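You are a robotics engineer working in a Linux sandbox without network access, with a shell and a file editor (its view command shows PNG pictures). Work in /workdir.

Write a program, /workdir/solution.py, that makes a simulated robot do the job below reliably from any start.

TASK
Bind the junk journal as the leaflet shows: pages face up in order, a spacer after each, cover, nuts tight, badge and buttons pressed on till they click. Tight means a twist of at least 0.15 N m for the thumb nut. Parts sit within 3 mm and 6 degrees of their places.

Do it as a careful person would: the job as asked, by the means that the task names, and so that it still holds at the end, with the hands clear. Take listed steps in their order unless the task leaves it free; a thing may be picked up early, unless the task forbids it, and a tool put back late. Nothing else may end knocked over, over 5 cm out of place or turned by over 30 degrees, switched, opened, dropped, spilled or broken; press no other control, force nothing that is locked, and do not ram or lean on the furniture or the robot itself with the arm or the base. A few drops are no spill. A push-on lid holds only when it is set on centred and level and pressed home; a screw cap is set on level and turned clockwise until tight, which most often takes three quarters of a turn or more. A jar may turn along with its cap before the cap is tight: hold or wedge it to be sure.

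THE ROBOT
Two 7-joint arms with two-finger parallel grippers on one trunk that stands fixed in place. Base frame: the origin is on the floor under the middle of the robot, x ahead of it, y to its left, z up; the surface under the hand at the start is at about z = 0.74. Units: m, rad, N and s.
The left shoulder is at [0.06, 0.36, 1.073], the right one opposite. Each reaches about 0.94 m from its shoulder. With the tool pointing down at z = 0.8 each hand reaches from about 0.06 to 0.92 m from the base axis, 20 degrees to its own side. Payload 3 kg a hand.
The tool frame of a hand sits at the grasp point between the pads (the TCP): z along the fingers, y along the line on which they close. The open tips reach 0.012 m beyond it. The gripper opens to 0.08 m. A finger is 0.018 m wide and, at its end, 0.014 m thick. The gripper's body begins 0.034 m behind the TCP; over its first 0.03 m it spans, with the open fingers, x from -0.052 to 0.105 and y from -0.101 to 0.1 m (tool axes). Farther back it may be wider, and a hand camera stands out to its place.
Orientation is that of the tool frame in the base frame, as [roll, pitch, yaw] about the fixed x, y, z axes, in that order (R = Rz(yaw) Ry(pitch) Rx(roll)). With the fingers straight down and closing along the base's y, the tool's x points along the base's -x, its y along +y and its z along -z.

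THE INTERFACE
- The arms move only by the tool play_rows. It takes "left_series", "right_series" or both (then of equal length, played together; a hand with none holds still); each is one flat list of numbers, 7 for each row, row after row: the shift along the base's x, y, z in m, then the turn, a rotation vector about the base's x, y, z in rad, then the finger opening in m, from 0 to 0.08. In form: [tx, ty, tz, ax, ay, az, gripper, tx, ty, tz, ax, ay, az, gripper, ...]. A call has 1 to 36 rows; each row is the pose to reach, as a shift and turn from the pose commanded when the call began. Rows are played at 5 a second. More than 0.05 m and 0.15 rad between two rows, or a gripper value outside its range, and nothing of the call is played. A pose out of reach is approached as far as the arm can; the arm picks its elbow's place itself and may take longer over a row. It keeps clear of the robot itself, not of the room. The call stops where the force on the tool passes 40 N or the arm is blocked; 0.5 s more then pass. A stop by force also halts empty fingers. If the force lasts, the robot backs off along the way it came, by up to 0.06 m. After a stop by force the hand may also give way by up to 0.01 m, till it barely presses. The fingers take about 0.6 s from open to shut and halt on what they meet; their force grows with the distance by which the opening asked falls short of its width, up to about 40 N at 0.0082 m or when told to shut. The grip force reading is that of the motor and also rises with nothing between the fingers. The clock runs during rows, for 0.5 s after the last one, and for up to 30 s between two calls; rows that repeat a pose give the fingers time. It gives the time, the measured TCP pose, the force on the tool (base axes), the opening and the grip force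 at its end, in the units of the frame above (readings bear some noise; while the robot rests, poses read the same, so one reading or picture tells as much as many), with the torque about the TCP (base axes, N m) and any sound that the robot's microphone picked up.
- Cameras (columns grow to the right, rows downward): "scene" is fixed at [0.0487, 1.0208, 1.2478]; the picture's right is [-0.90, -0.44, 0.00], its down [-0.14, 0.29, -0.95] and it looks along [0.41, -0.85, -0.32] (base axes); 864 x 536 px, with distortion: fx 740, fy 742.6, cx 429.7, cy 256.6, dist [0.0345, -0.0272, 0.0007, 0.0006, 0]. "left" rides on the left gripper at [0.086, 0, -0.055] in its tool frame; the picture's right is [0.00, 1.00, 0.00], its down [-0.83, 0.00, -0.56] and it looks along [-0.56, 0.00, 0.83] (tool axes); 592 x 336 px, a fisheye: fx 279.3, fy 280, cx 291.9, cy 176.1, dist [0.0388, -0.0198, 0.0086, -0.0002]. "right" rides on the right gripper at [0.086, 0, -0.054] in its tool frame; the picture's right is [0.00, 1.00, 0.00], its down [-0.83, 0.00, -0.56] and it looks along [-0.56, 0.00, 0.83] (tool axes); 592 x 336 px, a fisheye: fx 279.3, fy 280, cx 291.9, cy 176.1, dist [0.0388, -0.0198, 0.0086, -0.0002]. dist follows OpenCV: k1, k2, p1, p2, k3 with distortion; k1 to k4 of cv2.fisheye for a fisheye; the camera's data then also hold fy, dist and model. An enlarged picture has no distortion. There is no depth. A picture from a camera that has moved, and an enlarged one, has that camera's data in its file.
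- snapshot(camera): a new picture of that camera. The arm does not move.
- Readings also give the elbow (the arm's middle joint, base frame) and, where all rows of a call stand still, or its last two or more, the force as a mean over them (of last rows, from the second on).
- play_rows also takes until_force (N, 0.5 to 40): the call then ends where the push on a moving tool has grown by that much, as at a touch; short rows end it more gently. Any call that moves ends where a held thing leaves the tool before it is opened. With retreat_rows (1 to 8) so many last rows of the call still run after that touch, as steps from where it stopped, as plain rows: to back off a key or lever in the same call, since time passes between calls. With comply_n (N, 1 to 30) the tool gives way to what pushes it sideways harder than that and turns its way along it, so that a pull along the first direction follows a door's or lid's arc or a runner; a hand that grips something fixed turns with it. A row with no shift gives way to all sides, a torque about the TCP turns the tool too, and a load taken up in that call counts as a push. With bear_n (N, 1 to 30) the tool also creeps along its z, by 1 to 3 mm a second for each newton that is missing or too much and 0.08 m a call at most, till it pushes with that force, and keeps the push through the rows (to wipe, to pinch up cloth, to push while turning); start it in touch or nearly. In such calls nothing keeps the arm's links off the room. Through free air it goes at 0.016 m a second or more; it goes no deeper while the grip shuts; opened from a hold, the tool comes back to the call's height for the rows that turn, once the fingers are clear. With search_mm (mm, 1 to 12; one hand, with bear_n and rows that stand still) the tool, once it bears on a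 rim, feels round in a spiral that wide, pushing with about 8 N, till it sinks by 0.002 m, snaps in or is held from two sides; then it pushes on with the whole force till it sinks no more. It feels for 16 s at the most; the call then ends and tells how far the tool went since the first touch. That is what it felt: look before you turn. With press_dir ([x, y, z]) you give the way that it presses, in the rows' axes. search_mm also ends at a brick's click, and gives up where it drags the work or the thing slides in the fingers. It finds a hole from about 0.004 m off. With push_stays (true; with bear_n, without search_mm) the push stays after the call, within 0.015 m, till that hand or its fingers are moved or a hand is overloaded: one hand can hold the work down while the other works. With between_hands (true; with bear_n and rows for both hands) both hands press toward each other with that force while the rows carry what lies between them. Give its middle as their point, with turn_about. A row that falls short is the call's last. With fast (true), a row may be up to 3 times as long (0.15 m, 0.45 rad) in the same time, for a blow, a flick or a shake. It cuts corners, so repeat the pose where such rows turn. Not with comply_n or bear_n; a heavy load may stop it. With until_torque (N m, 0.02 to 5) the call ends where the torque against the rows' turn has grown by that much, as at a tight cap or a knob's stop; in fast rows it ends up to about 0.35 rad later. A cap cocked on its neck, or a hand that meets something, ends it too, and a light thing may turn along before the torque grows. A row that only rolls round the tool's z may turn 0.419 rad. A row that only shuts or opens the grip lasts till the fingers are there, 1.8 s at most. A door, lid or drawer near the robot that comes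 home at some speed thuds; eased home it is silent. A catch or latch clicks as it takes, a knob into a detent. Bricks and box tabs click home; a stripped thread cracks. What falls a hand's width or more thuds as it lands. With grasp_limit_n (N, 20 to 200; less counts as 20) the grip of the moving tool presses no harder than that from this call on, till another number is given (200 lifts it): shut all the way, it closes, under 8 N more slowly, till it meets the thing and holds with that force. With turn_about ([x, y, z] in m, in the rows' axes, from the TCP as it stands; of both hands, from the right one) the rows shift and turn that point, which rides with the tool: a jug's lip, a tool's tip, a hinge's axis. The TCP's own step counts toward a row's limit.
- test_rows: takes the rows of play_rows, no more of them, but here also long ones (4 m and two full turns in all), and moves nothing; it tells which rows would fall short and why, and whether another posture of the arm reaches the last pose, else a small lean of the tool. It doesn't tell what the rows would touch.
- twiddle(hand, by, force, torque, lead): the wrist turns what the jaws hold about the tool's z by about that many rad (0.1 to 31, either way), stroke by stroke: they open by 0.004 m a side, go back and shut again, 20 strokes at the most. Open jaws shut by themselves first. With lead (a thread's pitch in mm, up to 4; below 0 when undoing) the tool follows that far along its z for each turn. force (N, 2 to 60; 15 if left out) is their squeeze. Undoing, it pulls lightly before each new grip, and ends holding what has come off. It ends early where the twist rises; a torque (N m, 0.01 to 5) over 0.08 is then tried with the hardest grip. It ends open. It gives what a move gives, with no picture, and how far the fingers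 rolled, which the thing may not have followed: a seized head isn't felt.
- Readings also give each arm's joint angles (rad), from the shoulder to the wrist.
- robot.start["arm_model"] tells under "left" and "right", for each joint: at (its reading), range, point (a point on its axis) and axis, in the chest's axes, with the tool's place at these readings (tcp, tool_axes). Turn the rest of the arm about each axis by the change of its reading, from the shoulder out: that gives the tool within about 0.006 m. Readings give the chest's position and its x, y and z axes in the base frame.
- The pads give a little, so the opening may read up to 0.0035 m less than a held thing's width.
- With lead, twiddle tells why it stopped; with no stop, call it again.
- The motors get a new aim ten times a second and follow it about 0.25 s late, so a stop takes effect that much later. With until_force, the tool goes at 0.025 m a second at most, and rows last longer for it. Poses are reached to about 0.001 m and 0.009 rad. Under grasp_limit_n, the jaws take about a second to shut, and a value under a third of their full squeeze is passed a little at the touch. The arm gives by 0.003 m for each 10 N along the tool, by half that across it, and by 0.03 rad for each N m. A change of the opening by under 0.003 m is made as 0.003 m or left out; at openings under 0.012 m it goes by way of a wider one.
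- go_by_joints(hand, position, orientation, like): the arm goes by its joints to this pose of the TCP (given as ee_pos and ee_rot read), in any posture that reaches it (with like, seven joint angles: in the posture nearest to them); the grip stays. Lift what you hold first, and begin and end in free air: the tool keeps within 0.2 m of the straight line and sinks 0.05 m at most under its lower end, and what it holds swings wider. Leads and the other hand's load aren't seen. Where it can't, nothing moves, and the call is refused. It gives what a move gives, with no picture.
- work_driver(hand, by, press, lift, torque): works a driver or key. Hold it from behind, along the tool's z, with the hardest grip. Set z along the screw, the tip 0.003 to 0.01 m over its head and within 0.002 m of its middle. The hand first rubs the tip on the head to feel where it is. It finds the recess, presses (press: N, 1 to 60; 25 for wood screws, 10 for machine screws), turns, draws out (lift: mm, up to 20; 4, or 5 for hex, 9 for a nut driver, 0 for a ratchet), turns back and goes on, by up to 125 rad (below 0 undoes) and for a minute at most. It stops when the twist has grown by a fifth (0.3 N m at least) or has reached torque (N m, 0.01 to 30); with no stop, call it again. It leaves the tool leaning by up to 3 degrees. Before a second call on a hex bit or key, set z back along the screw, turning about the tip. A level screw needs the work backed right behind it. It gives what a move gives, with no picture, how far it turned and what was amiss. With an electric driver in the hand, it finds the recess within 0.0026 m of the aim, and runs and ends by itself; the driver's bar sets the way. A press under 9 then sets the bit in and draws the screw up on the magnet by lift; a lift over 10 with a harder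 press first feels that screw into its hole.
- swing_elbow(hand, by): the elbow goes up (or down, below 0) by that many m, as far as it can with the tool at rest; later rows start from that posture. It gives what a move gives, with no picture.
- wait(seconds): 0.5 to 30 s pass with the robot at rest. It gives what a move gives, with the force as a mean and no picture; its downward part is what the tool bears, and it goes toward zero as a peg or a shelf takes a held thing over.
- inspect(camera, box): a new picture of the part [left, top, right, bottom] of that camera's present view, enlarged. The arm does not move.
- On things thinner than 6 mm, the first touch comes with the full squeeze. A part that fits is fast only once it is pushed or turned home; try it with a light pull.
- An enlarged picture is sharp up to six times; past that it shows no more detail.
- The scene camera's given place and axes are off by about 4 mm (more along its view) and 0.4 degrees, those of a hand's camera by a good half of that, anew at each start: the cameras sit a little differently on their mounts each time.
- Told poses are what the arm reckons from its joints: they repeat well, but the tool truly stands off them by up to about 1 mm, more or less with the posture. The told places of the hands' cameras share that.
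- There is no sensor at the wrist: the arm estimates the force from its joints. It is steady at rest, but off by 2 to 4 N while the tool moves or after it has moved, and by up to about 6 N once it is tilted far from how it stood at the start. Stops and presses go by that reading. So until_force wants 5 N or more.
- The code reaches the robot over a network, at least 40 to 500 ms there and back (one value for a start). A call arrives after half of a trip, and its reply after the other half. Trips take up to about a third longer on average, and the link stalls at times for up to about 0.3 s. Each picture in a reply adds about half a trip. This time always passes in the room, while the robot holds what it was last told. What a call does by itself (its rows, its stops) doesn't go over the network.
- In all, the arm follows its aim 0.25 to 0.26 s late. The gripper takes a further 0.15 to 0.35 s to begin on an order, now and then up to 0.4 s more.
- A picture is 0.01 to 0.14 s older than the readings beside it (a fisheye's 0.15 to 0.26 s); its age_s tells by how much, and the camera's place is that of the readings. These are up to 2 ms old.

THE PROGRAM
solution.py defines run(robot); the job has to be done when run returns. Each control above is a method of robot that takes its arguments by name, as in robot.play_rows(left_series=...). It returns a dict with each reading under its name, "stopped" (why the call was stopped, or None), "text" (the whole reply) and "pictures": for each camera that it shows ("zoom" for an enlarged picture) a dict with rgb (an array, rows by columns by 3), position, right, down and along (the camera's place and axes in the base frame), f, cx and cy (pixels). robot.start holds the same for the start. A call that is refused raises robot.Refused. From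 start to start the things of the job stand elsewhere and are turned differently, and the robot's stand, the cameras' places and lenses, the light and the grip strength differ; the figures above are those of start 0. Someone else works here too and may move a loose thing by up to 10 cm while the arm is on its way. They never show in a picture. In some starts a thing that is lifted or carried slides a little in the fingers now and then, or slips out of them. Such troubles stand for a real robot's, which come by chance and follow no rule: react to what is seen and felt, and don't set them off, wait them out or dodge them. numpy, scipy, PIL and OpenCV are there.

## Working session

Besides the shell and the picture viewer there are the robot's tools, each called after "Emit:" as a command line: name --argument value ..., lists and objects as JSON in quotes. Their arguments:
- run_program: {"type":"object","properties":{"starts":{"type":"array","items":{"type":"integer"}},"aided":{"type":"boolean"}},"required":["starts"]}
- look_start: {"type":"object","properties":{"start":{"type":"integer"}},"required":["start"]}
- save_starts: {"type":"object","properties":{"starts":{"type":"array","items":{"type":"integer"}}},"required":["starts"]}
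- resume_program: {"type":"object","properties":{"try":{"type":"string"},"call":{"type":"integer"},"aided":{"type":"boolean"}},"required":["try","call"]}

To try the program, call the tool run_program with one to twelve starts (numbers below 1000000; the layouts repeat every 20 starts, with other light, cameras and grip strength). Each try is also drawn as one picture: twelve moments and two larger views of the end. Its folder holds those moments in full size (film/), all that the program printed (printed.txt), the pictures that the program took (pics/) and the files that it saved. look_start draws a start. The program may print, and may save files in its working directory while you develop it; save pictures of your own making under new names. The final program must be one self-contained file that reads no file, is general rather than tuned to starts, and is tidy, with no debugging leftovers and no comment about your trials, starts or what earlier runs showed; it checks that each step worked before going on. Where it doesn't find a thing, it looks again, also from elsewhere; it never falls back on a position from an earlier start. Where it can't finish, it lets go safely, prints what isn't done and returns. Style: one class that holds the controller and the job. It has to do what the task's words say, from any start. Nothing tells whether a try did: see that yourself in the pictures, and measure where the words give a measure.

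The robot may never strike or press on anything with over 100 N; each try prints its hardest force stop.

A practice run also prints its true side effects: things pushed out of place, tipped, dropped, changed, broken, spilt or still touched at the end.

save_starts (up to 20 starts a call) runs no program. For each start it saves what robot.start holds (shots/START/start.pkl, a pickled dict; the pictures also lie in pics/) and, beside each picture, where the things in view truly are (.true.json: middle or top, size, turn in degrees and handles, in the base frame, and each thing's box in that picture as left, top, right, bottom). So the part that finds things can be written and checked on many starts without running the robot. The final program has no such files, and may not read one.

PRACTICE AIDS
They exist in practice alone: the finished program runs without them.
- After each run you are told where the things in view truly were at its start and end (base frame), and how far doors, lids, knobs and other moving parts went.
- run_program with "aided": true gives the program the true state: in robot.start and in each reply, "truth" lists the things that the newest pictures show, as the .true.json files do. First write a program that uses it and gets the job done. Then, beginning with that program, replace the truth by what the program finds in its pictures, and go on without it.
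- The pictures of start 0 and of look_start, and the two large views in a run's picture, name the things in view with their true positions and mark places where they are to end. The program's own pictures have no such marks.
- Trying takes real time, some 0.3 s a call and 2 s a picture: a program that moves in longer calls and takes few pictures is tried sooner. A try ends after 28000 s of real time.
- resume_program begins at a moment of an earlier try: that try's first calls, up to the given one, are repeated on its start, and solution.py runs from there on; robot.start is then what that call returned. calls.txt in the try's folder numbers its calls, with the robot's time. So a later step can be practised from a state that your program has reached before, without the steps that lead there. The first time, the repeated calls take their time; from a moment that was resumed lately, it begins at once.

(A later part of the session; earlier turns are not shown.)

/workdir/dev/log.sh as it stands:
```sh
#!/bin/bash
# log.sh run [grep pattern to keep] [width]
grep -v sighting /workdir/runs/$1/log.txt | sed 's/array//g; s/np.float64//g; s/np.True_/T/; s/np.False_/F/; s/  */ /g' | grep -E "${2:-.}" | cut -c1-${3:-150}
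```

Emit:
run_program --starts '[500,501,502,503,504,505,506,507,508,509,510,511]'

```text
start 500: the program ran to its end; ended at 1353 s after 689 calls; force stops 0; side effects: none; picture: runs/022_start500/film.png
truly, at the start (base frame, m): blue page middle [0.67, 0.175, 0.758], turned -90.0 degrees; spacer strip middle [0.505, 0.275, 0.757], turned -90.0 degrees; red page middle [0.67, -0.185, 0.758], turned -90.0 degrees; spacer strip middle [0.505, 0.225, 0.757], turned -90.0 degrees; yellow page middle [0.656, 0.09, 0.758], turned -94.0 degrees; spacer strip middle [0.505, 0.175, 0.757], turned -90.0 degrees; green page middle [0.655, 0.271, 0.758], turned -92.0 degrees; spacer strip middle [0.505, 0.125, 0.757], turned -90.0 degrees; purple page middle [0.68, -0.357, 0.758], turned -86.0 degrees; spacer strip middle [0.505, 0.075, 0.757], turned -90.0 degrees; front cover middle [0.676, -0.269, 0.758], turned -83.0 degrees; thumb nut middle [0.57, 0.024, 0.746], turned -37.0 degrees; thumb nut middle [0.51, -0.116, 0.746], turned -78.0 degrees; mask badge middle [0.535, -0.463, 0.744], turned -122.0 degrees; bone button middle [0.553, -0.294, 0.744], turned -8.0 degrees; bone button middle [0.434, -0.231, 0.744], turned -112.0 degrees
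truly, at the end (base frame, m): blue page middle [0.631, -0.05, 0.764], turned -90.0 degrees; spacer strip middle [0.63, -0.031, 0.765], turned -90.0 degrees; red page middle [0.63, -0.05, 0.773], turned -90.0 degrees; spacer strip middle [0.63, -0.031, 0.782], turned -90.0 degrees; yellow page middle [0.63, -0.05, 0.781], turned -90.0 degrees; spacer strip middle [0.63, -0.031, 0.774], turned -90.0 degrees; green page middle [0.63, -0.05, 0.789], turned -90.0 degrees; spacer strip middle [0.63, -0.031, 0.799], turned -90.0 degrees; purple page middle [0.63, -0.05, 0.798], turned -90.0 degrees; spacer strip middle [0.63, -0.031, 0.791], turned -90.0 degrees; front cover middle [0.63, -0.05, 0.807], turned -90.0 degrees; thumb nut middle [0.672, -0.031, 0.812], turned -140.0 degrees; thumb nut middle [0.588, -0.031, 0.812], turned -123.0 degrees; mask badge middle [0.63, -0.059, 0.81], turned -90.0 degrees; bone button middle [0.677, -0.061, 0.811], turned -58.0 degrees; bone button middle [0.583, -0.061, 0.811], turned -62.0 degrees
The journal is bound.

start 501: the program ran to its end; ended at 1622 s after 787 calls; force stops 0; side effects: none; picture: runs/022_start501/film.png
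truly, at the start (base frame, m): blue page middle [0.67, 0.125, 0.758], turned -90.0 degrees; spacer strip middle [0.505, 0.225, 0.757], turned -90.0 degrees; red page middle [0.668, -0.242, 0.758], turned -94.0 degrees; spacer strip middle [0.505, 0.175, 0.757], turned -90.0 degrees; yellow page middle [0.682, 0.039, 0.758], turned -100.0 degrees; spacer strip middle [0.505, 0.125, 0.757], turned -90.0 degrees; green page middle [0.677, 0.222, 0.758], turned -89.0 degrees; spacer strip middle [0.505, 0.075, 0.757], turned -90.0 degrees; purple page middle [0.686, -0.409, 0.758], turned -95.0 degrees; spacer strip middle [0.505, 0.025, 0.757], turned -90.0 degrees; front cover middle [0.666, -0.324, 0.758], turned -88.0 degrees; thumb nut middle [0.744, -0.176, 0.746], turned -113.0 degrees; thumb nut middle [0.426, -0.273, 0.746], turned 172.0 degrees; mask badge middle [0.497, -0.164, 0.744], turned -62.0 degrees; bone button middle [0.414, -0.085, 0.744], turned -6.0 degrees; bone button middle [0.439, -0.156, 0.744], turned -138.0 degrees
truly, at the end (base frame, m): blue page middle [0.631, -0.1, 0.764], turned -90.0 degrees; spacer strip middle [0.63, -0.081, 0.765], turned -90.0 degrees; red page middle [0.63, -0.1, 0.773], turned -90.0 degrees; spacer strip middle [0.63, -0.081, 0.799], turned -90.0 degrees; yellow page middle [0.63, -0.1, 0.781], turned -90.0 degrees; spacer strip middle [0.63, -0.081, 0.774], turned -90.0 degrees; green page middle [0.63, -0.1, 0.789], turned -90.0 degrees; spacer strip middle [0.63, -0.081, 0.782], turned -90.0 degrees; purple page middle [0.63, -0.1, 0.798], turned -90.0 degrees; spacer strip middle [0.63, -0.082, 0.791], turned -90.0 degrees; front cover middle [0.631, -0.1, 0.807], turned -90.0 degrees; thumb nut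 middle [0.588, -0.081, 0.812], turned -77.0 degrees; thumb nut middle [0.672, -0.081, 0.812], turned -175.0 degrees; mask badge middle [0.631, -0.109, 0.81], turned -90.0 degrees; bone button middle [0.678, -0.111, 0.811], turned -65.0 degrees; bone button middle [0.584, -0.111, 0.811], turned -88.0 degrees
The journal is bound.

start 502: the program ran to its end; ended at 1302 s after 657 calls; force stops 0; side effects: none; picture: runs/022_start502/film.png
truly, at the start (base frame, m): blue page middle [0.559, 0.175, 0.758], turned -86.0 degrees; spacer strip middle [0.405, 0.275, 0.757], turned -90.0 degrees; red page middle [0.566, -0.186, 0.758], turned -88.0 degrees; spacer strip middle [0.405, 0.225, 0.757], turned -90.0 degrees; yellow page middle [0.558, 0.086, 0.758], turned -90.0 degrees; spacer strip middle [0.405, 0.175, 0.757], turned -90.0 degrees; green page middle [0.575, 0.257, 0.758], turned -86.0 degrees; spacer strip middle [0.405, 0.125, 0.757], turned -90.0 degrees; purple page middle [0.577, -0.359, 0.758], turned -91.0 degrees; spacer strip middle [0.405, 0.075, 0.757], turned -90.0 degrees; front cover middle [0.554, -0.277, 0.758], turned -86.0 degrees; thumb nut middle [0.317, -0.019, 0.746], turned 22.0 degrees; thumb nut middle [0.364, -0.378, 0.746], turned -71.0 degrees; mask badge middle [0.333, -0.132, 0.744], turned -173.0 degrees; bone button middle [0.413, -0.355, 0.744], turned -29.0 degrees; bone button middle [0.399, -0.056, 0.744], turned 82.0 degrees
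truly, at the end (base frame, m): blue page middle [0.53, -0.051, 0.764], turned -90.0 degrees; spacer strip middle [0.53, -0.032, 0.765], turned -90.0 degrees; red page middle [0.53, -0.05, 0.773], turned -89.0 degrees; spacer strip middle [0.53, -0.031, 0.799], turned -90.0 degrees; yellow page middle [0.53, -0.05, 0.781], turned -89.0 degrees; spacer strip middle [0.53, -0.031, 0.774], turned -89.0 degrees; green page middle [0.53, -0.051, 0.789], turned -90.0 degrees; spacer strip middle [0.53, -0.031, 0.782], turned -89.0 degrees; purple page middle [0.53, -0.051, 0.798], turned -90.0 degrees; spacer strip middle [0.53, -0.031, 0.791], turned -90.0 degrees; front cover middle [0.53, -0.05, 0.807], turned -90.0 degrees; thumb nut middle [0.488, -0.031, 0.812], turned -10.0 degrees; thumb nut middle [0.572, -0.031, 0.812], turned -88.0 degrees; mask badge middle [0.53, -0.059, 0.81], turned -90.0 degrees; bone button middle [0.577, -0.061, 0.811], turned -79.0 degrees; bone button middle [0.483, -0.061, 0.811], turned 132.0 degrees
The journal is bound.

start 503: the program ran to its end; ended at 1356 s after 622 calls; force stops 0; side effects: none; picture: runs/022_start503/film.png
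truly, at the start (base frame, m): blue page middle [0.571, 0.069, 0.758], turned -92.0 degrees; spacer strip middle [0.405, 0.175, 0.757], turned -90.0 degrees; red page middle [0.565, -0.292, 0.758], turned -90.0 degrees; spacer strip middle [0.405, 0.125, 0.757], turned -90.0 degrees; yellow page middle [0.57, -0.015, 0.758], turned -90.0 degrees; spacer strip middle [0.405, 0.075, 0.757], turned -90.0 degrees; green page middle [0.563, 0.164, 0.758], turned -95.0 degrees; spacer strip middle [0.405, 0.025, 0.757], turned -90.0 degrees; purple page middle [0.57, -0.465, 0.758], turned -90.0 degrees; spacer strip middle [0.405, -0.025, 0.757], turned -90.0 degrees; front cover middle [0.564, -0.381, 0.758], turned -86.0 degrees; thumb nut middle [0.628, -0.081, 0.746], turned 59.0 degrees; thumb nut middle [0.339, -0.397, 0.746], turned -175.0 degrees; mask badge middle [0.541, -0.226, 0.744], turned -63.0 degrees; bone button middle [0.368, -0.204, 0.744], turned 132.0 degrees; bone button middle [0.414, -0.319, 0.744], turned 21.0 degrees
truly, at the end (base frame, m): blue page middle [0.531, -0.15, 0.764], turned -90.0 degrees; spacer strip middle [0.531, -0.131, 0.765], turned -90.0 degrees; red page middle [0.53, -0.15, 0.773], turned -90.0 degrees; spacer strip middle [0.531, -0.131, 0.799], turned -90.0 degrees; yellow page middle [0.531, -0.15, 0.781], turned -90.0 degrees; spacer strip middle [0.531, -0.131, 0.774], turned -90.0 degrees; green page middle [0.53, -0.15, 0.789], turned -90.0 degrees; spacer strip middle [0.53, -0.131, 0.782], turned -90.0 degrees; purple page middle [0.53, -0.15, 0.798], turned -90.0 degrees; spacer strip middle [0.531, -0.131, 0.791], turned -90.0 degrees; front cover middle [0.53, -0.15, 0.807], turned -90.0 degrees; thumb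 nut middle [0.488, -0.131, 0.812], turned -108.0 degrees; thumb nut middle [0.572, -0.131, 0.812], turned -168.0 degrees; mask badge middle [0.53, -0.159, 0.81], turned -90.0 degrees; bone button middle [0.577, -0.161, 0.811], turned 83.0 degrees; bone button middle [0.483, -0.161, 0.811], turned 111.0 degrees
The journal is bound.

start 504: the program ran to its end; ended at 1474 s after 698 calls; force stops 0; side effects: none; picture: runs/022_start504/film.png
truly, at the start (base frame, m): blue page middle [0.62, 0.067, 0.758], turned -89.0 degrees; spacer strip middle [0.455, 0.175, 0.757], turned -90.0 degrees; red page middle [0.616, -0.284, 0.758], turned -86.0 degrees; spacer strip middle [0.455, 0.125, 0.757], turned -90.0 degrees; yellow page middle [0.629, -0.011, 0.758], turned -88.0 degrees; spacer strip middle [0.455, 0.075, 0.757], turned -90.0 degrees; green page middle [0.62, 0.165, 0.758], turned -90.0 degrees; spacer strip middle [0.455, 0.025, 0.757], turned -90.0 degrees; purple page middle [0.62, -0.465, 0.758], turned -90.0 degrees; spacer strip middle [0.455, -0.025, 0.757], turned -90.0 degrees; front cover middle [0.624, -0.368, 0.758], turned -92.0 degrees; thumb nut middle [0.4, -0.474, 0.746], turned -149.0 degrees; thumb nut middle [0.481, -0.26, 0.746], turned -131.0 degrees; mask badge middle [0.438, -0.345, 0.744], turned 103.0 degrees; bone button middle [0.362, -0.138, 0.744], turned 102.0 degrees; bone button middle [0.372, -0.404, 0.744], turned 21.0 degrees
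truly, at the end (base frame, m): blue page middle [0.58, -0.151, 0.764], turned -90.0 degrees; spacer strip middle [0.58, -0.131, 0.765], turned -90.0 degrees; red page middle [0.58, -0.15, 0.773], turned -90.0 degrees; spacer strip middle [0.58, -0.131, 0.799], turned -90.0 degrees; yellow page middle [0.58, -0.15, 0.781], turned -90.0 degrees; spacer strip middle [0.58, -0.131, 0.774], turned -90.0 degrees; green page middle [0.58, -0.15, 0.789], turned -90.0 degrees; spacer strip middle [0.58, -0.131, 0.782], turned -90.0 degrees; purple page middle [0.58, -0.15, 0.798], turned -90.0 degrees; spacer strip middle [0.58, -0.131, 0.791], turned -90.0 degrees; front cover middle [0.58, -0.15, 0.807], turned -90.0 degrees; thumb nut middle [0.538, -0.131, 0.812], turned -48.0 degrees; thumb nut middle [0.622, -0.131, 0.812], turned -123.0 degrees; mask badge middle [0.58, -0.159, 0.81], turned -90.0 degrees; bone button middle [0.533, -0.161, 0.811], turned 152.0 degrees; bone button middle [0.627, -0.16, 0.811], turned -68.0 degrees
The journal is bound.

start 505: the program ran to its end; ended at 1434 s after 661 calls; force stops 2, the hardest at 40 N; side effects: none; picture: runs/022_start505/film.png
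truly, at the start (base frame, m): blue page middle [0.52, 0.224, 0.758], turned -94.0 degrees; spacer strip middle [0.355, 0.325, 0.757], turned -90.0 degrees; red page middle [0.508, -0.141, 0.758], turned -83.0 degrees; spacer strip middle [0.355, 0.275, 0.757], turned -90.0 degrees; yellow page middle [0.516, 0.132, 0.758], turned -81.0 degrees; spacer strip middle [0.355, 0.225, 0.757], turned -90.0 degrees; green page middle [0.53, 0.308, 0.758], turned -91.0 degrees; spacer strip middle [0.355, 0.188, 0.748], turned -89.0 degrees; purple page middle [0.534, -0.316, 0.758], turned -88.0 degrees; spacer strip middle [0.355, 0.125, 0.757], turned -90.0 degrees; front cover middle [0.518, -0.226, 0.758], turned -87.0 degrees; thumb nut middle [0.495, -0.423, 0.746], turned -137.0 degrees; thumb nut middle [0.386, -0.406, 0.746], turned -59.0 degrees; mask badge middle [0.327, -0.023, 0.744], turned 60.0 degrees; bone button middle [0.438, -0.375, 0.744], turned 144.0 degrees; bone button middle [0.378, -0.179, 0.744], turned 141.0 degrees
truly, at the end (base frame, m): blue page middle [0.48, -0.001, 0.764], turned -90.0 degrees; spacer strip middle [0.48, 0.018, 0.765], turned -90.0 degrees; red page middle [0.48, 0.0, 0.773], turned -90.0 degrees; spacer strip middle [0.48, 0.019, 0.791], turned -90.0 degrees; yellow page middle [0.48, 0.0, 0.781], turned -90.0 degrees; spacer strip middle [0.48, 0.019, 0.774], turned -90.0 degrees; green page middle [0.48, 0.0, 0.789], turned -90.0 degrees; spacer strip middle [0.48, 0.019, 0.782], turned -90.0 degrees; purple page middle [0.48, 0.0, 0.798], turned -90.0 degrees; spacer strip middle [0.48, 0.019, 0.799], turned -90.0 degrees; front cover middle [0.48, 0.0, 0.807], turned -90.0 degrees; thumb nut middle [0.438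, 0.019, 0.812], turned -141.0 degrees; thumb nut middle [0.522, 0.019, 0.812], turned -46.0 degrees; mask badge middle [0.48, -0.009, 0.81], turned -90.0 degrees; bone button middle [0.433, -0.011, 0.811], turned -125.0 degrees; bone button middle [0.527, -0.01, 0.811], turned 102.0 degrees
The journal is bound.

start 506: the program ran to its end; ended at 1383 s after 634 calls; force stops 0; side effects: none; picture: runs/022_start506/film.png
truly, at the start (base frame, m): blue page middle [0.526, 0.169, 0.758], turned -84.0 degrees; spacer strip middle [0.355, 0.275, 0.757], turned -90.0 degrees; red page middle [0.52, -0.185, 0.758], turned -90.0 degrees; spacer strip middle [0.355, 0.225, 0.757], turned -90.0 degrees; yellow page middle [0.508, 0.089, 0.758], turned -91.0 degrees; spacer strip middle [0.355, 0.175, 0.757], turned -90.0 degrees; green page middle [0.537, 0.255, 0.758], turned -95.0 degrees; spacer strip middle [0.355, 0.125, 0.757], turned -90.0 degrees; purple page middle [0.509, -0.367, 0.758], turned -94.0 degrees; spacer strip middle [0.355, 0.075, 0.757], turned -90.0 degrees; front cover middle [0.515, -0.281, 0.758], turned -87.0 degrees; thumb nut middle [0.413, -0.227, 0.746], turned -26.0 degrees; thumb nut middle [0.35, -0.16, 0.746], turned 69.0 degrees; mask badge middle [0.411, -0.167, 0.744], turned 136.0 degrees; bone button middle [0.276, -0.309, 0.744], turned 45.0 degrees; bone button middle [0.405, -0.322, 0.744], turned -99.0 degrees
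truly, at the end (base frame, m): blue page middle [0.48, -0.051, 0.764], turned -90.0 degrees; spacer strip middle [0.481, -0.032, 0.765], turned -90.0 degrees; red page middle [0.481, -0.05, 0.773], turned -90.0 degrees; spacer strip middle [0.48, -0.031, 0.799], turned -89.0 degrees; yellow page middle [0.48, -0.05, 0.781], turned -89.0 degrees; spacer strip middle [0.48, -0.031, 0.774], turned -89.0 degrees; green page middle [0.481, -0.05, 0.789], turned -89.0 degrees; spacer strip middle [0.481, -0.031, 0.782], turned -89.0 degrees; purple page middle [0.48, -0.05, 0.798], turned -89.0 degrees; spacer strip middle [0.48, -0.031, 0.791], turned -89.0 degrees; front cover middle [0.481, -0.049, 0.807], turned -90.0 degrees; thumb nut middle [0.522, -0.031, 0.812], turned -30.0 degrees; thumb nut middle [0.438, -0.031, 0.812], turned 55.0 degrees; mask badge middle [0.481, -0.058, 0.81], turned -90.0 degrees; bone button middle [0.434, -0.061, 0.811], turned 56.0 degrees; bone button middle [0.528, -0.06, 0.811], turned -149.0 degrees
The journal is bound.

start 507: the program ran to its end; ended at 983 s after 479 calls; force stops 0; side effects: none; picture: runs/022_start507/film.png
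truly, at the start (base frame, m): blue page middle [0.574, 0.069, 0.758], turned -89.0 degrees; spacer strip middle [0.405, 0.175, 0.757], turned -90.0 degrees; red page middle [0.569, -0.281, 0.758], turned -89.0 degrees; spacer strip middle [0.405, 0.125, 0.757], turned -90.0 degrees; yellow page middle [0.558, -0.008, 0.758], turned -91.0 degrees; spacer strip middle [0.405, 0.075, 0.757], turned -90.0 degrees; green page middle [0.567, 0.169, 0.758], turned -96.0 degrees; spacer strip middle [0.405, 0.025, 0.757], turned -90.0 degrees; purple page middle [0.578, -0.466, 0.758], turned -93.0 degrees; spacer strip middle [0.405, -0.025, 0.757], turned -90.0 degrees; front cover middle [0.555, -0.373, 0.758], turned -83.0 degrees; thumb nut middle [0.388, -0.438, 0.746], turned -49.0 degrees; thumb nut middle [0.449, -0.251, 0.746], turned 12.0 degrees; mask badge middle [0.445, -0.368, 0.744], turned -18.0 degrees; bone button middle [0.57, -0.557, 0.744], turned -45.0 degrees; bone button middle [0.385, -0.249, 0.744], turned 132.0 degrees
truly, at the end (base frame, m): blue page middle [0.53, -0.151, 0.764], turned -90.0 degrees; spacer strip middle [0.53, -0.131, 0.765], turned -90.0 degrees; red page middle [0.53, -0.15, 0.772], turned -90.0 degrees; spacer strip middle [0.405, 0.125, 0.757], turned -90.0 degrees; yellow page middle [0.535, -0.073, 0.744], turned 77.0 degrees; spacer strip middle [0.53, -0.131, 0.774], turned -90.0 degrees; green page middle [0.567, 0.169, 0.758], turned -96.0 degrees; spacer strip middle [0.405, 0.025, 0.757], turned -90.0 degrees; purple page middle [0.578, -0.466, 0.758], turned -93.0 degrees; spacer strip middle [0.405, -0.025, 0.757], turned -90.0 degrees; front cover middle [0.555, -0.373, 0.758], turned -83.0 degrees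; thumb nut middle [0.388, -0.438, 0.746], turned -49.0 degrees; thumb nut middle [0.449, -0.251, 0.746], turned 12.0 degrees; mask badge middle [0.445, -0.368, 0.744], turned -18.0 degrees; bone button middle [0.57, -0.557, 0.744], turned -45.0 degrees; bone button middle [0.385, -0.249, 0.744], turned 132.0 degrees
Stopped: the yellow could not be picked up. Not fitted: yellow, spacer, green, spacer, purple, spacer, cover, nut, nut, badge, button, button.

start 508: the program ran to its end; ended at 1348 s after 693 calls; force stops 0; side effects: none; picture: runs/022_start508/film.png
truly, at the start (base frame, m): blue page middle [0.606, 0.026, 0.758], turned -84.0 degrees; spacer strip middle [0.455, 0.125, 0.757], turned -90.0 degrees; red page middle [0.619, -0.333, 0.758], turned -84.0 degrees; spacer strip middle [0.455, 0.075, 0.757], turned -90.0 degrees; yellow page middle [0.628, -0.061, 0.758], turned -85.0 degrees; spacer strip middle [0.455, 0.025, 0.757], turned -90.0 degrees; green page middle [0.626, 0.112, 0.758], turned -94.0 degrees; spacer strip middle [0.455, -0.012, 0.748], turned -90.0 degrees; purple page middle [0.613, -0.513, 0.758], turned -83.0 degrees; spacer strip middle [0.455, -0.075, 0.757], turned -90.0 degrees; front cover middle [0.619, -0.424, 0.758], turned -93.0 degrees; thumb nut middle [0.488, -0.293, 0.746], turned -49.0 degrees; thumb nut middle [0.579, -0.619, 0.746], turned -80.0 degrees; mask badge middle [0.39, -0.271, 0.744], turned 70.0 degrees; bone button middle [0.358, -0.155, 0.744], turned 58.0 degrees; bone button middle [0.36, -0.469, 0.744], turned 66.0 degrees
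truly, at the end (base frame, m): blue page middle [0.581, -0.2, 0.764], turned -90.0 degrees; spacer strip middle [0.58, -0.181, 0.765], turned -90.0 degrees; red page middle [0.58, -0.2, 0.773], turned -90.0 degrees; spacer strip middle [0.58, -0.181, 0.799], turned -90.0 degrees; yellow page middle [0.58, -0.2, 0.781], turned -90.0 degrees; spacer strip middle [0.58, -0.181, 0.774], turned -90.0 degrees; green page middle [0.581, -0.2, 0.789], turned -90.0 degrees; spacer strip middle [0.581, -0.182, 0.791], turned -90.0 degrees; purple page middle [0.581, -0.201, 0.798], turned -90.0 degrees; spacer strip middle [0.581, -0.181, 0.782], turned -90.0 degrees; front cover middle [0.581, -0.2, 0.807], turned -90.0 degrees; thumb nut middle [0.622, -0.181, 0.812], turned -125.0 degrees; thumb nut middle [0.538, -0.181, 0.812], turned -118.0 degrees; mask badge middle [0.581, -0.209, 0.81], turned -90.0 degrees; bone button middle [0.628, -0.211, 0.811], turned 8.0 degrees; bone button middle [0.534, -0.211, 0.811], turned 117.0 degrees
The journal is bound.

start 509: the program ran to its end; ended at 1203 s after 565 calls; force stops 0; side effects: none; picture: runs/022_start509/film.png
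truly, at the start (base frame, m): blue page middle [0.57, 0.175, 0.758], turned -90.0 degrees; spacer strip middle [0.405, 0.275, 0.757], turned -90.0 degrees; red page middle [0.563, -0.19, 0.758], turned -89.0 degrees; spacer strip middle [0.405, 0.225, 0.757], turned -90.0 degrees; yellow page middle [0.561, 0.09, 0.758], turned -96.0 degrees; spacer strip middle [0.405, 0.175, 0.757], turned -90.0 degrees; green page middle [0.584, 0.256, 0.758], turned -87.0 degrees; spacer strip middle [0.405, 0.125, 0.757], turned -90.0 degrees; purple page middle [0.569, -0.361, 0.758], turned -89.0 degrees; spacer strip middle [0.405, 0.075, 0.757], turned -90.0 degrees; front cover middle [0.563, -0.274, 0.758], turned -80.0 degrees; thumb nut middle [0.339, -0.09, 0.746], turned -35.0 degrees; thumb nut middle [0.402, -0.005, 0.746], turned -125.0 degrees; mask badge middle [0.435, -0.147, 0.744], turned -178.0 degrees; bone button middle [0.336, -0.254, 0.744], turned 146.0 degrees; bone button middle [0.678, -0.343, 0.744], turned 178.0 degrees
truly, at the end (base frame, m): blue page middle [0.53, -0.05, 0.764], turned -90.0 degrees; spacer strip middle [0.53, -0.031, 0.765], turned -90.0 degrees; red page middle [0.53, -0.051, 0.773], turned -90.0 degrees; spacer strip middle [0.53, -0.031, 0.799], turned -90.0 degrees; yellow page middle [0.53, -0.05, 0.781], turned -90.0 degrees; spacer strip middle [0.53, -0.031, 0.774], turned -90.0 degrees; green page middle [0.53, -0.05, 0.789], turned -90.0 degrees; spacer strip middle [0.53, -0.031, 0.782], turned -90.0 degrees; purple page middle [0.53, -0.051, 0.798], turned -90.0 degrees; spacer strip middle [0.53, -0.031, 0.791], turned -90.0 degrees; front cover middle [0.53, -0.05, 0.807], turned -90.0 degrees; thumb nut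 middle [0.488, -0.031, 0.812], turned -66.0 degrees; thumb nut middle [0.572, -0.032, 0.812], turned 177.0 degrees; mask badge middle [0.53, -0.059, 0.81], turned -90.0 degrees; bone button middle [0.577, -0.061, 0.811], turned 156.0 degrees; bone button middle [0.483, -0.061, 0.811], turned -114.0 degrees
The journal is bound.

start 510: the program ran to its end; ended at 1352 s after 653 calls; force stops 0; side effects: none; picture: runs/022_start510/film.png
truly, at the start (base frame, m): blue page middle [0.56, 0.032, 0.758], turned -89.0 degrees; spacer strip middle [0.405, 0.125, 0.757], turned -90.0 degrees; red page middle [0.557, -0.335, 0.758], turned -91.0 degrees; spacer strip middle [0.405, 0.075, 0.757], turned -90.0 degrees; yellow page middle [0.558, -0.055, 0.758], turned -88.0 degrees; spacer strip middle [0.405, 0.025, 0.757], turned -90.0 degrees; green page middle [0.573, 0.111, 0.758], turned -91.0 degrees; spacer strip middle [0.405, -0.025, 0.757], turned -90.0 degrees; purple page middle [0.57, -0.515, 0.758], turned -90.0 degrees; spacer strip middle [0.405, -0.075, 0.757], turned -90.0 degrees; front cover middle [0.579, -0.428, 0.758], turned -100.0 degrees; thumb nut middle [0.445, -0.497, 0.746], turned 158.0 degrees; thumb nut middle [0.36, -0.226, 0.746], turned 143.0 degrees; mask badge middle [0.443, -0.349, 0.744], turned -46.0 degrees; bone button middle [0.551, -0.266, 0.744], turned 101.0 degrees; bone button middle [0.416, -0.603, 0.744], turned 93.0 degrees
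truly, at the end (base frame, m): blue page middle [0.53, -0.201, 0.764], turned -90.0 degrees; spacer strip middle [0.53, -0.182, 0.765], turned -90.0 degrees; red page middle [0.53, -0.2, 0.773], turned -89.0 degrees; spacer strip middle [0.53, -0.182, 0.799], turned -90.0 degrees; yellow page middle [0.53, -0.201, 0.781], turned -89.0 degrees; spacer strip middle [0.529, -0.181, 0.774], turned -89.0 degrees; green page middle [0.53, -0.2, 0.789], turned -89.0 degrees; spacer strip middle [0.53, -0.182, 0.782], turned -89.0 degrees; purple page middle [0.53, -0.201, 0.798], turned -89.0 degrees; spacer strip middle [0.53, -0.182, 0.791], turned -89.0 degrees; front cover middle [0.53, -0.2, 0.807], turned -89.0 degrees; thumb nut middle [0.572, -0.181, 0.812], turned 141.0 degrees; thumb nut middle [0.488, -0.181, 0.812], turned 112.0 degrees; mask badge middle [0.53, -0.209, 0.81], turned -90.0 degrees; bone button middle [0.577, -0.211, 0.811], turned 143.0 degrees; bone button middle [0.483, -0.212, 0.811], turned 143.0 degrees
The journal is bound.

start 511: the program ran to its end; ended at 1407 s after 630 calls; force stops 0; side effects: none; picture: runs/022_start511/film.png
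truly, at the start (base frame, m): blue page middle [0.508, 0.075, 0.758], turned -94.0 degrees; spacer strip middle [0.355, 0.175, 0.757], turned -90.0 degrees; red page middle [0.52, -0.285, 0.758], turned -90.0 degrees; spacer strip middle [0.355, 0.125, 0.757], turned -90.0 degrees; yellow page middle [0.528, -0.011, 0.758], turned -93.0 degrees; spacer strip middle [0.355, 0.075, 0.757], turned -90.0 degrees; green page middle [0.52, 0.165, 0.758], turned -88.0 degrees; spacer strip middle [0.355, 0.025, 0.757], turned -90.0 degrees; purple page middle [0.535, -0.459, 0.758], turned -98.0 degrees; spacer strip middle [0.355, -0.025, 0.757], turned -90.0 degrees; front cover middle [0.514, -0.369, 0.758], turned -82.0 degrees; thumb nut middle [0.409, -0.357, 0.746], turned 140.0 degrees; thumb nut middle [0.56, -0.586, 0.746], turned -51.0 degrees; mask badge middle [0.294, -0.448, 0.744], turned 94.0 degrees; bone button middle [0.409, -0.312, 0.744], turned 62.0 degrees; bone button middle [0.323, -0.185, 0.744], turned -47.0 degrees
truly, at the end (base frame, m): blue page middle [0.48, -0.15, 0.764], turned -90.0 degrees; spacer strip middle [0.48, -0.131, 0.765], turned -90.0 degrees; red page middle [0.479, -0.15, 0.773], turned -90.0 degrees; spacer strip middle [0.48, -0.131, 0.799], turned -90.0 degrees; yellow page middle [0.479, -0.15, 0.781], turned -90.0 degrees; spacer strip middle [0.48, -0.131, 0.774], turned -90.0 degrees; green page middle [0.48, -0.15, 0.789], turned -90.0 degrees; spacer strip middle [0.48, -0.131, 0.782], turned -90.0 degrees; purple page middle [0.48, -0.15, 0.798], turned -90.0 degrees; spacer strip middle [0.48, -0.131, 0.791], turned -90.0 degrees; front cover middle [0.48, -0.15, 0.807], turned -90.0 degrees; thumb nut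 middle [0.522, -0.131, 0.812], turned 149.0 degrees; thumb nut middle [0.438, -0.131, 0.812], turned -58.0 degrees; mask badge middle [0.48, -0.159, 0.81], turned -90.0 degrees; bone button middle [0.433, -0.161, 0.811], turned 120.0 degrees; bone button middle [0.527, -0.161, 0.811], turned -96.0 degrees
The journal is bound.
```

```bash
cd /workdir; dev/log.sh 022_start507 "=====|SLIP|grip|DRAG|put down|width|left over|suspect|scrutin|SHORT|PLAY|swung" 170 | tail -n 70
```

```text
[346 v52] grip (([ 5.81, 77.15, 14.79, -0.46, 0.48, 1.52]), (52, False)) 78.96 4 [0]
[362 v52] left over 8.91
[367 v54] suspect yellow [ 5.51 67.37 8.3 3.14 -0. 0. ] 1.0 74.9 True
[381 v56] scrutinized yellow [ 5.42 67.35 8.53 3.14 -0. -0.01] 179.64 [0.96 0.99 1. ] 222.44
[381 v56] grip (([ 5.44, 77.77, 14.16, -0.47, 0.47, 1.52]), (52, False)) 109.23 3 [0]
[397 v56] left over 9.42
[403 v58] suspect yellow [ 6.16 67.25 8.78 -3.14 0.01 0. ] 1.0 74.59 True
[417 v60] scrutinized yellow [ 6.13 67.19 8.57 3.14 -0.01 -0.01] 179.76 [1. 1. 0.93] 217.64
[417 v60] grip (([ 6.2 , 77.63, 14.25, -0.47, 0.47, 1.52]), (52, False)) 139.14 3 [0]
[432 v60] left over 9.35
[438 v62] suspect yellow [ 6.45 67.31 8.62 3.14 -0.01 0. ] 0.99 73.4 True
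[452 v64] scrutinized yellow [ 6.34 67.38 8.7 3.14 -0.01 -0. ] 179.72 [0.99 0.96 1. ] 221.28
[452 v64] DRAG [ 0. 32. 0.] [ 6.34 67.37 20.7 0. 0. 1.57]
[471 v66] suspect yellow [ 6.88 76.85 8.05 3.14 -0.09 -0. ] 0.98 67.24 True
[484 v68] scrutinized yellow [ 6.86 76.86 8.61 3.13 -0.09 -0.01] 179.11 [0.98 0.92 0.83] 184.56
[484 v68] grip (([ 7.5 , 87.22, 14.33, -0.45, 0.49, 1.47]), (52, False)) 49.11 7 [0]
[500 v68] left over 9.26
[505 v70] suspect yellow [ 6.82 76.36 8.49 3.14 -0.1 -0.01] 0.99 68.65 True
[519 v72] scrutinized yellow [ 6.48 76.36 8.95 3.12 -0.1 -0.02] 178.68 [0.7 0.9 0.62] 123.55
[519 v72] grip (([ 6.98, 85.43, 13.26, -0.02, 0. , -0.06]), (26, False)) 51.65 7 [0]
[530 v72] left over 7.53
[534 v74] suspect yellow [ 7.1 75.71 8.11 3.14 -0.09 -0.01] 0.99 68.92 True
[550 v76] scrutinized yellow [ 6.98 75.74 8.96 -3.14 0.1 0.02] 179.41 [0.88 0.66 0.96] 144.05
[550 v76] grip (([ 7.68, 86.19, 14.67, -0.44, 0.49, 1.46]), (52, False)) 79.06 7 [0]
[567 v76] left over 9.02
[572 v78] suspect yellow [ 6.69 75.21 8.25 3.14 -0.08 -0.01] 0.99 69.38 True
[588 v80] scrutinized yellow [ 6.57 75.27 8.97 3.12 -0.08 -0.01] 178.88 [0.87 0.89 0.85] 171.59
[588 v80] grip (([ 7. , 84.34, 13.31, -0.02, 0. , -0.05]), (26, False)) 83.56 7 [0]
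[602 v80] left over 7.38
[606 v82] suspect yellow [ 6.82 75.78 8.48 3.14 -0.06 -0. ] 0.99 68.09 True
[620 v84] scrutinized yellow [ 6.74 75.75 8.37 3.13 -0.06 -0.01] 179.57 [0.99 0.89 0.98] 189.58
[620 v84] DRAG [ 0. 32. 0.] [ 6.73 75.74 20.37 0. 0. 1.57]
[640 v86] suspect yellow [ 7.58 76.64 8.14 3.13 -0.09 -0. ] 0.99 68.01 True
[655 v88] scrutinized yellow [ 7.66 76.69 8.65 3.14 -0.09 -0.01] 179.58 [1. 0.88 0.99] 193.39
[655 v88] grip (([ 8.3 , 87.1 , 14.3 , -0.45, 0.48, 1.46]), (52, False)) 49.18 7 [0]
[671 v88] left over 9.3
[676 v90] suspect yellow [ 7.36 76.67 8.67 3.13 -0.1 -0. ] 0.99 67.84 True
[694 v92] scrutinized yellow [ 7.4 76.66 8.7 3.13 -0.1 -0.01] 179.28 [0.99 0.91 0.9 ] 187.54
[694 v92] grip (([ 7.92, 85.69, 13.1 , -0.01, 0. , -0.06]), (26, False)) 50.68 7 [0]
[708 v92] left over 7.68
[712 v94] suspect yellow [ 7.59 76.64 8.57 3.14 -0.1 -0. ] 1.0 68.12 True
[724 v96] scrutinized yellow [ 7.62 76.66 8.64 3.13 -0.1 -0.01] 179.33 [1. 0.9 0.98] 200.06
[724 v96] grip (([ 8.34, 87.02, 14.23, -0.45, 0.48, 1.46]), (52, False)) 79.02 7 [0]
[738 v96] left over 9.37
[744 v98] suspect yellow [ 8.48 76.91 8.47 3.13 -0.09 -0.01] 0.98 66.75 True
[761 v100] scrutinized yellow [ 8.1 76.92 8.61 3.13 -0.09 -0.01] 179.49 [0.63 0.9 0.96] 143.47
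[761 v100] grip (([ 8.6 , 85.94, 13.04, -0.01, 0. , -0.06]), (26, False)) 79.99 7 [0]
[774 v100] left over 7.75
[778 v102] suspect yellow [ 8.35 76.8 8.19 3.13 -0.11 -0.01] 0.99 68.19 True
[792 v104] scrutinized yellow [ 8.36 76.83 8.76 3.14 -0.11 -0.01] 179.63 [0.99 0.91 0.95] 192.75
[792 v104] DRAG [ 0. 32. 0.] [ 8.35 76.82 20.76 0. 0. 1.57]
[812 v106] suspect yellow [ 4.78 77.33 8.3 3.12 -0.36 0.01] 1.0 69.82 True
[825 v108] scrutinized yellow [ 4.8 77.41 8.56 3.11 -0.36 -0.01] 179.42 [1. 0.87 0.99] 201.3
[825 v108] grip (([ 7.18, 87.53, 14.16, -0.4 , 0.51, 1.3 ]), (52, False)) 48.88 11 [0]
[837 v108] left over 9.44
[842 v110] suspect yellow [ 5.06 77.44 8.24 3.12 -0.35 0. ] 1.0 69.9 True
[856 v112] scrutinized yellow [ 4.97 77.47 8.92 3.11 -0.35 -0.01] 178.93 [0.85 0.89 0.82] 169.35
[856 v112] grip (([ 7.57, 86.21, 14.57, 0.02, 0.35, -0.22]), (26, False)) 52.87 11 [1]
[870 v112] left over 8.54
[874 v114] suspect yellow [ 5.29 77.25 8.34 3.12 -0.33 0. ] 1.0 69.83 True
[890 v116] scrutinized yellow [ 5.15 77.3 8.77 3.11 -0.33 -0.01] 178.93 [0.85 0.88 0.83] 167.28
[890 v116] grip (([-44.81, 88.12, 18.98, -0.07, -0.5 , -0.2 ]), ((56.000000000000014), False)) 61.19 11 [0]
[904 v116] left over 1.92
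[909 v118] suspect yellow [ 5.29 77.29 8.41 3.12 -0.33 0. ] 1.0 70.05 True
[926 v120] scrutinized yellow [ 5.21 77.22 8.38 3.11 -0.33 -0. ] 179.31 [0.99 0.92 0.96] 206.23
[926 v120] grip (([ 7.37, 87.38, 14.03, -0.41, 0.5 , 1.32]), (52, False)) 78.93 11 [0]
[941 v120] left over 9.57
[946 v122] suspect yellow [ 5.62 77.32 8.21 3.12 -0.33 0. ] 1.0 69.82 True
[962 v124] scrutinized yellow [ 5.61 77.35 8.52 3.11 -0.32 -0.01] 179.13 [1. 0.92 0.95] 205.56
[962 v124] DRAG [ 0. 32. 0.] [ 5.6 77.33 20.52 0. 0. 1.57]
```

```bash
cd /workdir; for s in 500 501 502 503 504 505 506 508 509 510 511; do echo "== $s"; dev/log.sh 022_start$s "SLIP|DRAG|put down|SHORT|swung|PLAY" 130 | grep -v snap | head -12; done; cat runs/022*/log.txt | grep elbow | awk '{print int($5/20)*20}' | sort -n | uniq -c
```

```text
== 500
[428 v58] SHORT left hand out of reach, approached as far as the arm can: row 10 (row 10: the arm is stretched; short by 0.006 m a
[449 v61] SHORT right hand out of reach, approached as far as the arm can: row 12 (row 12: the arm is stretched; short by 0.011 m 
[534 v71] SHORT right hand out of reach, approached as far as the arm can: row 12 (row 12: the arm is stretched; short by 0.011 m 
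[614 v83] put down [-109.51 -150.46 17.71 0. -0. -0. ] 0.0
[882 v92] put down [-109.08 -149.79 17.5 -0. 0. -0. ] 0.0
[905 v94] PLAY right {} [-75.86 -67.47 97.4 -0.15 -0.11 -20.66] F [-0.7, -1.2, 0.2] w 0.0 stopped in row 5 (right hand): the held 
[905 v94] SLIPPED [-75.86 -67.47 97.4 -0. -0. -0.36] stopped in row 5 (right hand): the held thing left the tool; the commanded po
[1170 v105] SHORT right hand out of reach, approached as far as the arm can: row 6 (row 6: the arm is stretched; short by 0.028 m 
[1215 v112] put down [-103.85 -406.7 13.69 -0.03 -0.07 -0.56] 0.0
== 501
[186 v26] SHORT right hand out of reach, approached as far as the arm can: row 4 (row 4: the arm is stretched; short by 0.036 m an
[297 v39] PLAY left {} [ 0.03 0.27 101.1 0.32 0.11 -0.25] F [-0.3, 1.1, 2.2] w 0.0 stopped in row 10 (left hand): the held thing l
[297 v39] SLIPPED [ 0.03 0.27 101.1 0.01 0. -0. ] stopped in row 10 (left hand): the held thing left the tool; the commanded pose 
[428 v56] put down [-149.75 -268.15 16.93 -0. -0.01 1.57] 0.0
[613 v78] SHORT right hand out of reach, approached as far as the arm can: row 11 (row 11: the arm is stretched; short by 0.012 m 
[728 v92] SHORT right hand out of reach, approached as far as the arm can: row 12 (row 12: the arm is stretched; short by 0.007 m 
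[1016 v106] SHORT right hand out of reach, approached as far as the arm can: row 6 (row 6: the arm is stretched; short by 0.01 m a
[1277 v115] put down [-110.23 -149.14 14.32 0.01 0. 0.18] 0.0
[1307 v117] PLAY right {} [-56.21 -80.85 88.6 0.21 0.8 -6.96] F [-0.3, -0.2, -1.9] w 0.0 stopped in row 5 (right hand): the held t
[1307 v117] SLIPPED [-56.21 -80.85 88.6 0. 0.01 -0.12] stopped in row 5 (right hand): the held thing left the tool; the commanded 
[1346 v122] put down [-100.02 -179.43 14.3 -0. -0.01 -0.87] 0.0
[1393 v127] PLAY right {} [ -7.84 -25.55 102.6 -0.32 0. -2.2 ] F [0.8, -0.3, -1.1] w 0.0 stopped in row 9 (right hand): the held t
== 502
[627 v86] put down [-110.64 -149.53 17.49 0. -0. -0. ] 0.0
[902 v96] put down [-110.09 -150.53 17.4 0. -0. -0. ] 0.0
[1171 v105] put down [-110.5 -149.85 14.01 -0. 0. 1.39] 0.0
== 503
[634 v77] put down [-109.12 -240.61 17.99 -0. 0.34 -0. ] 0.0
[1071 v89] SHORT right hand out of reach, approached as far as the arm can: row 6 (row 6: joint 7 at its end (1 is at the shoulder
[1072 v89] SHORT right hand out of reach, approached as far as the arm can: row 1 (row 1: joint 7 at its end (1 is at the shoulder
[1073 v89] SHORT right hand out of reach, approached as far as the arm can: row 1 (row 1: joint 7 at its end (1 is at the shoulder
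[1074 v89] SHORT right hand out of reach, approached as far as the arm can: row 1 (row 1: joint 7 at its end (1 is at the shoulder
[1075 v89] SHORT right hand out of reach, approached as far as the arm can: row 1 (row 1: joint 7 at its end (1 is at the shoulder
[1076 v89] SHORT right hand out of reach, approached as far as the arm can: row 1 (row 1: joint 7 at its end (1 is at the shoulder
[1076 v89] SHORT right hand out of reach, approached as far as the arm can: row 1 (row 1: joint 7 at its end (1 is at the shoulder
[1077 v89] SHORT right hand out of reach, approached as far as the arm can: row 1 (row 1: joint 7 at its end (1 is at the shoulder
[1078 v89] SHORT right hand out of reach, approached as far as the arm can: row 1 (row 1: joint 7 at its end (1 is at the shoulder
[1079 v89] SHORT right hand out of reach, approached as far as the arm can: row 1 (row 1: joint 7 at its end (1 is at the shoulder
[1080 v89] SHORT right hand out of reach, approached as far as the arm can: row 1 (row 1: joint 7 at its end (1 is at the shoulder
== 504
[887 v85] put down [-180.08 -120.33 17.5 0. 0. -0. ] 0.0
[917 v88] put down [ -79.96 -169.89 17. 0.01 0. 0. ] 0.0
[947 v91] put down [-179.9 -120.5 17.69 -0.01 0. -0. ] 0.0
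[1221 v99] put down [-180.38 -120.34 14.23 0. -0. 2.62] 0.0
[1257 v102] put down [-100.2 -169.89 14.53 -0. 0. -0. ] 0.0
[1261 v102] swung [-2.32 -0.39 2.56 2.58 0.75 0.3 -0.44] None
[1289 v105] put down [-180.22 -130.19 13.22 -0. 0. 0. ] 0.0
[1319 v108] put down [-100.31 -169.88 13.62 0. -0. -0. ] 0.0
[1324 v108] swung [-2.59 -0.34 2.79 2.61 0.49 0.24 -0.26] None
[1353 v110] swung [-2.45 -0.41 2.83 2.19 0.22 0.57 0.23] None
== 505
[324 v43] PLAY left {'until_force': 8} [-123.63 188.37 26. -0.03 0.17 1.15] F [-0.6, -1.9, 2.4] w 22.3 stopped in row 5 (left hand
[384 v50] put down [-205.39 -120.03 12.87 -0. 0. -0.01] 0.0
[634 v79] PLAY right {} [ 97.32 -43.9 18.61 0.09 -2.92 0.88] F [-2.4, 1.0, -0.6] w 0.0 stopped in row 1 (right hand): the force on
== 506
[1144 v91] put down [-140.31 -129.98 13.62 -0.01 -0. 1.4 ] 0.0
[1282 v104] put down [-109.07 -150.08 14.3 0. 0.35 0. ] 0.0
[1287 v104] swung [-2.08 -0.29 2.58 2.62 0.54 0.65 0. ] None
[1321 v108] put down [-105.29 -149.79 11.49 -0. 0.37 0. ] 0.0
[1328 v108] swung [-2.26 -0.3 2.74 2.6 0.47 0.66 0.04] None
== 508
[487 v68] put down [-226.17 -10.07 13.71 -0. 0. -0. ] 0.0
[1234 v113] swung [ 0.44 0.36 -0.15 2.25 0.11 0.53 0.21] None
== 509
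[1049 v85] put down [-100.19 -179.73 14.11 0. 0.01 1.75] 0.0
[1156 v98] SHORT right hand out of reach, approached as far as the arm can: row 4 (row 4: the arm is stretched; short by 0.007 m a
== 510
[613 v80] PLAY right {} [ -30.6 -160.39 56.7 0.21 -0.11 0.02] F [-0.3, 0.0, 1.0] w 0.0 stopped in row 6 (right hand): the held thi
[613 v80] SLIPPED [ -30.6 -160.39 56.7 0. -0. 0. ] stopped in row 6 (right hand): the held thing left the tool; the commanded pose
[1238 v111] put down [-109.63 -150.29 14.51 -0. 0.35 -0. ] 0.0
[1352 v125] swung [-0.22 -0.38 -0.55 2.56 -0.24 0.93 -0.58] None
== 511
[1108 v93] SHORT right hand out of reach, approached as far as the arm can: row 6 (row 6: joint 7 at its end (1 is at the shoulder
[1108 v93] SHORT right hand out of reach, approached as far as the arm can: row 1 (row 1: joint 7 at its end (1 is at the shoulder
[1110 v93] SHORT right hand out of reach, approached as far as the arm can: row 1 (row 1: joint 7 at its end (1 is at the shoulder
[1110 v93] SHORT right hand out of reach, approached as far as the arm can: row 1 (row 1: joint 7 at its end (1 is at the shoulder
[1112 v93] SHORT right hand out of reach, approached as far as the arm can: row 1 (row 1: joint 7 at its end (1 is at the shoulder
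[1112 v93] SHORT right hand out of reach, approached as far as the arm can: row 1 (row 1: joint 7 at its end (1 is at the shoulder
[1113 v93] SHORT right hand out of reach, approached as far as the arm can: row 1 (row 1: joint 7 at its end (1 is at the shoulder
[1114 v93] SHORT right hand out of reach, approached as far as the arm can: row 1 (row 1: joint 7 at its end (1 is at the shoulder
[1192 v95] swung [ 0.56 -0.29 -0.56 2.42 -0.12 1.57 0.1 ] None
[1212 v98] put down [-100.81 -230.28 16.24 -0.38 0.19 2.16] 0.0
[1345 v112] put down [ -66.25 -164.01 11.58 0.07 0.34 -0.34] 0.0
    788 0
    357 20
     98 40
     43 60
     26 80
     14 100
      3 120
      4 140
      1 160
      1 240
      2 280
```

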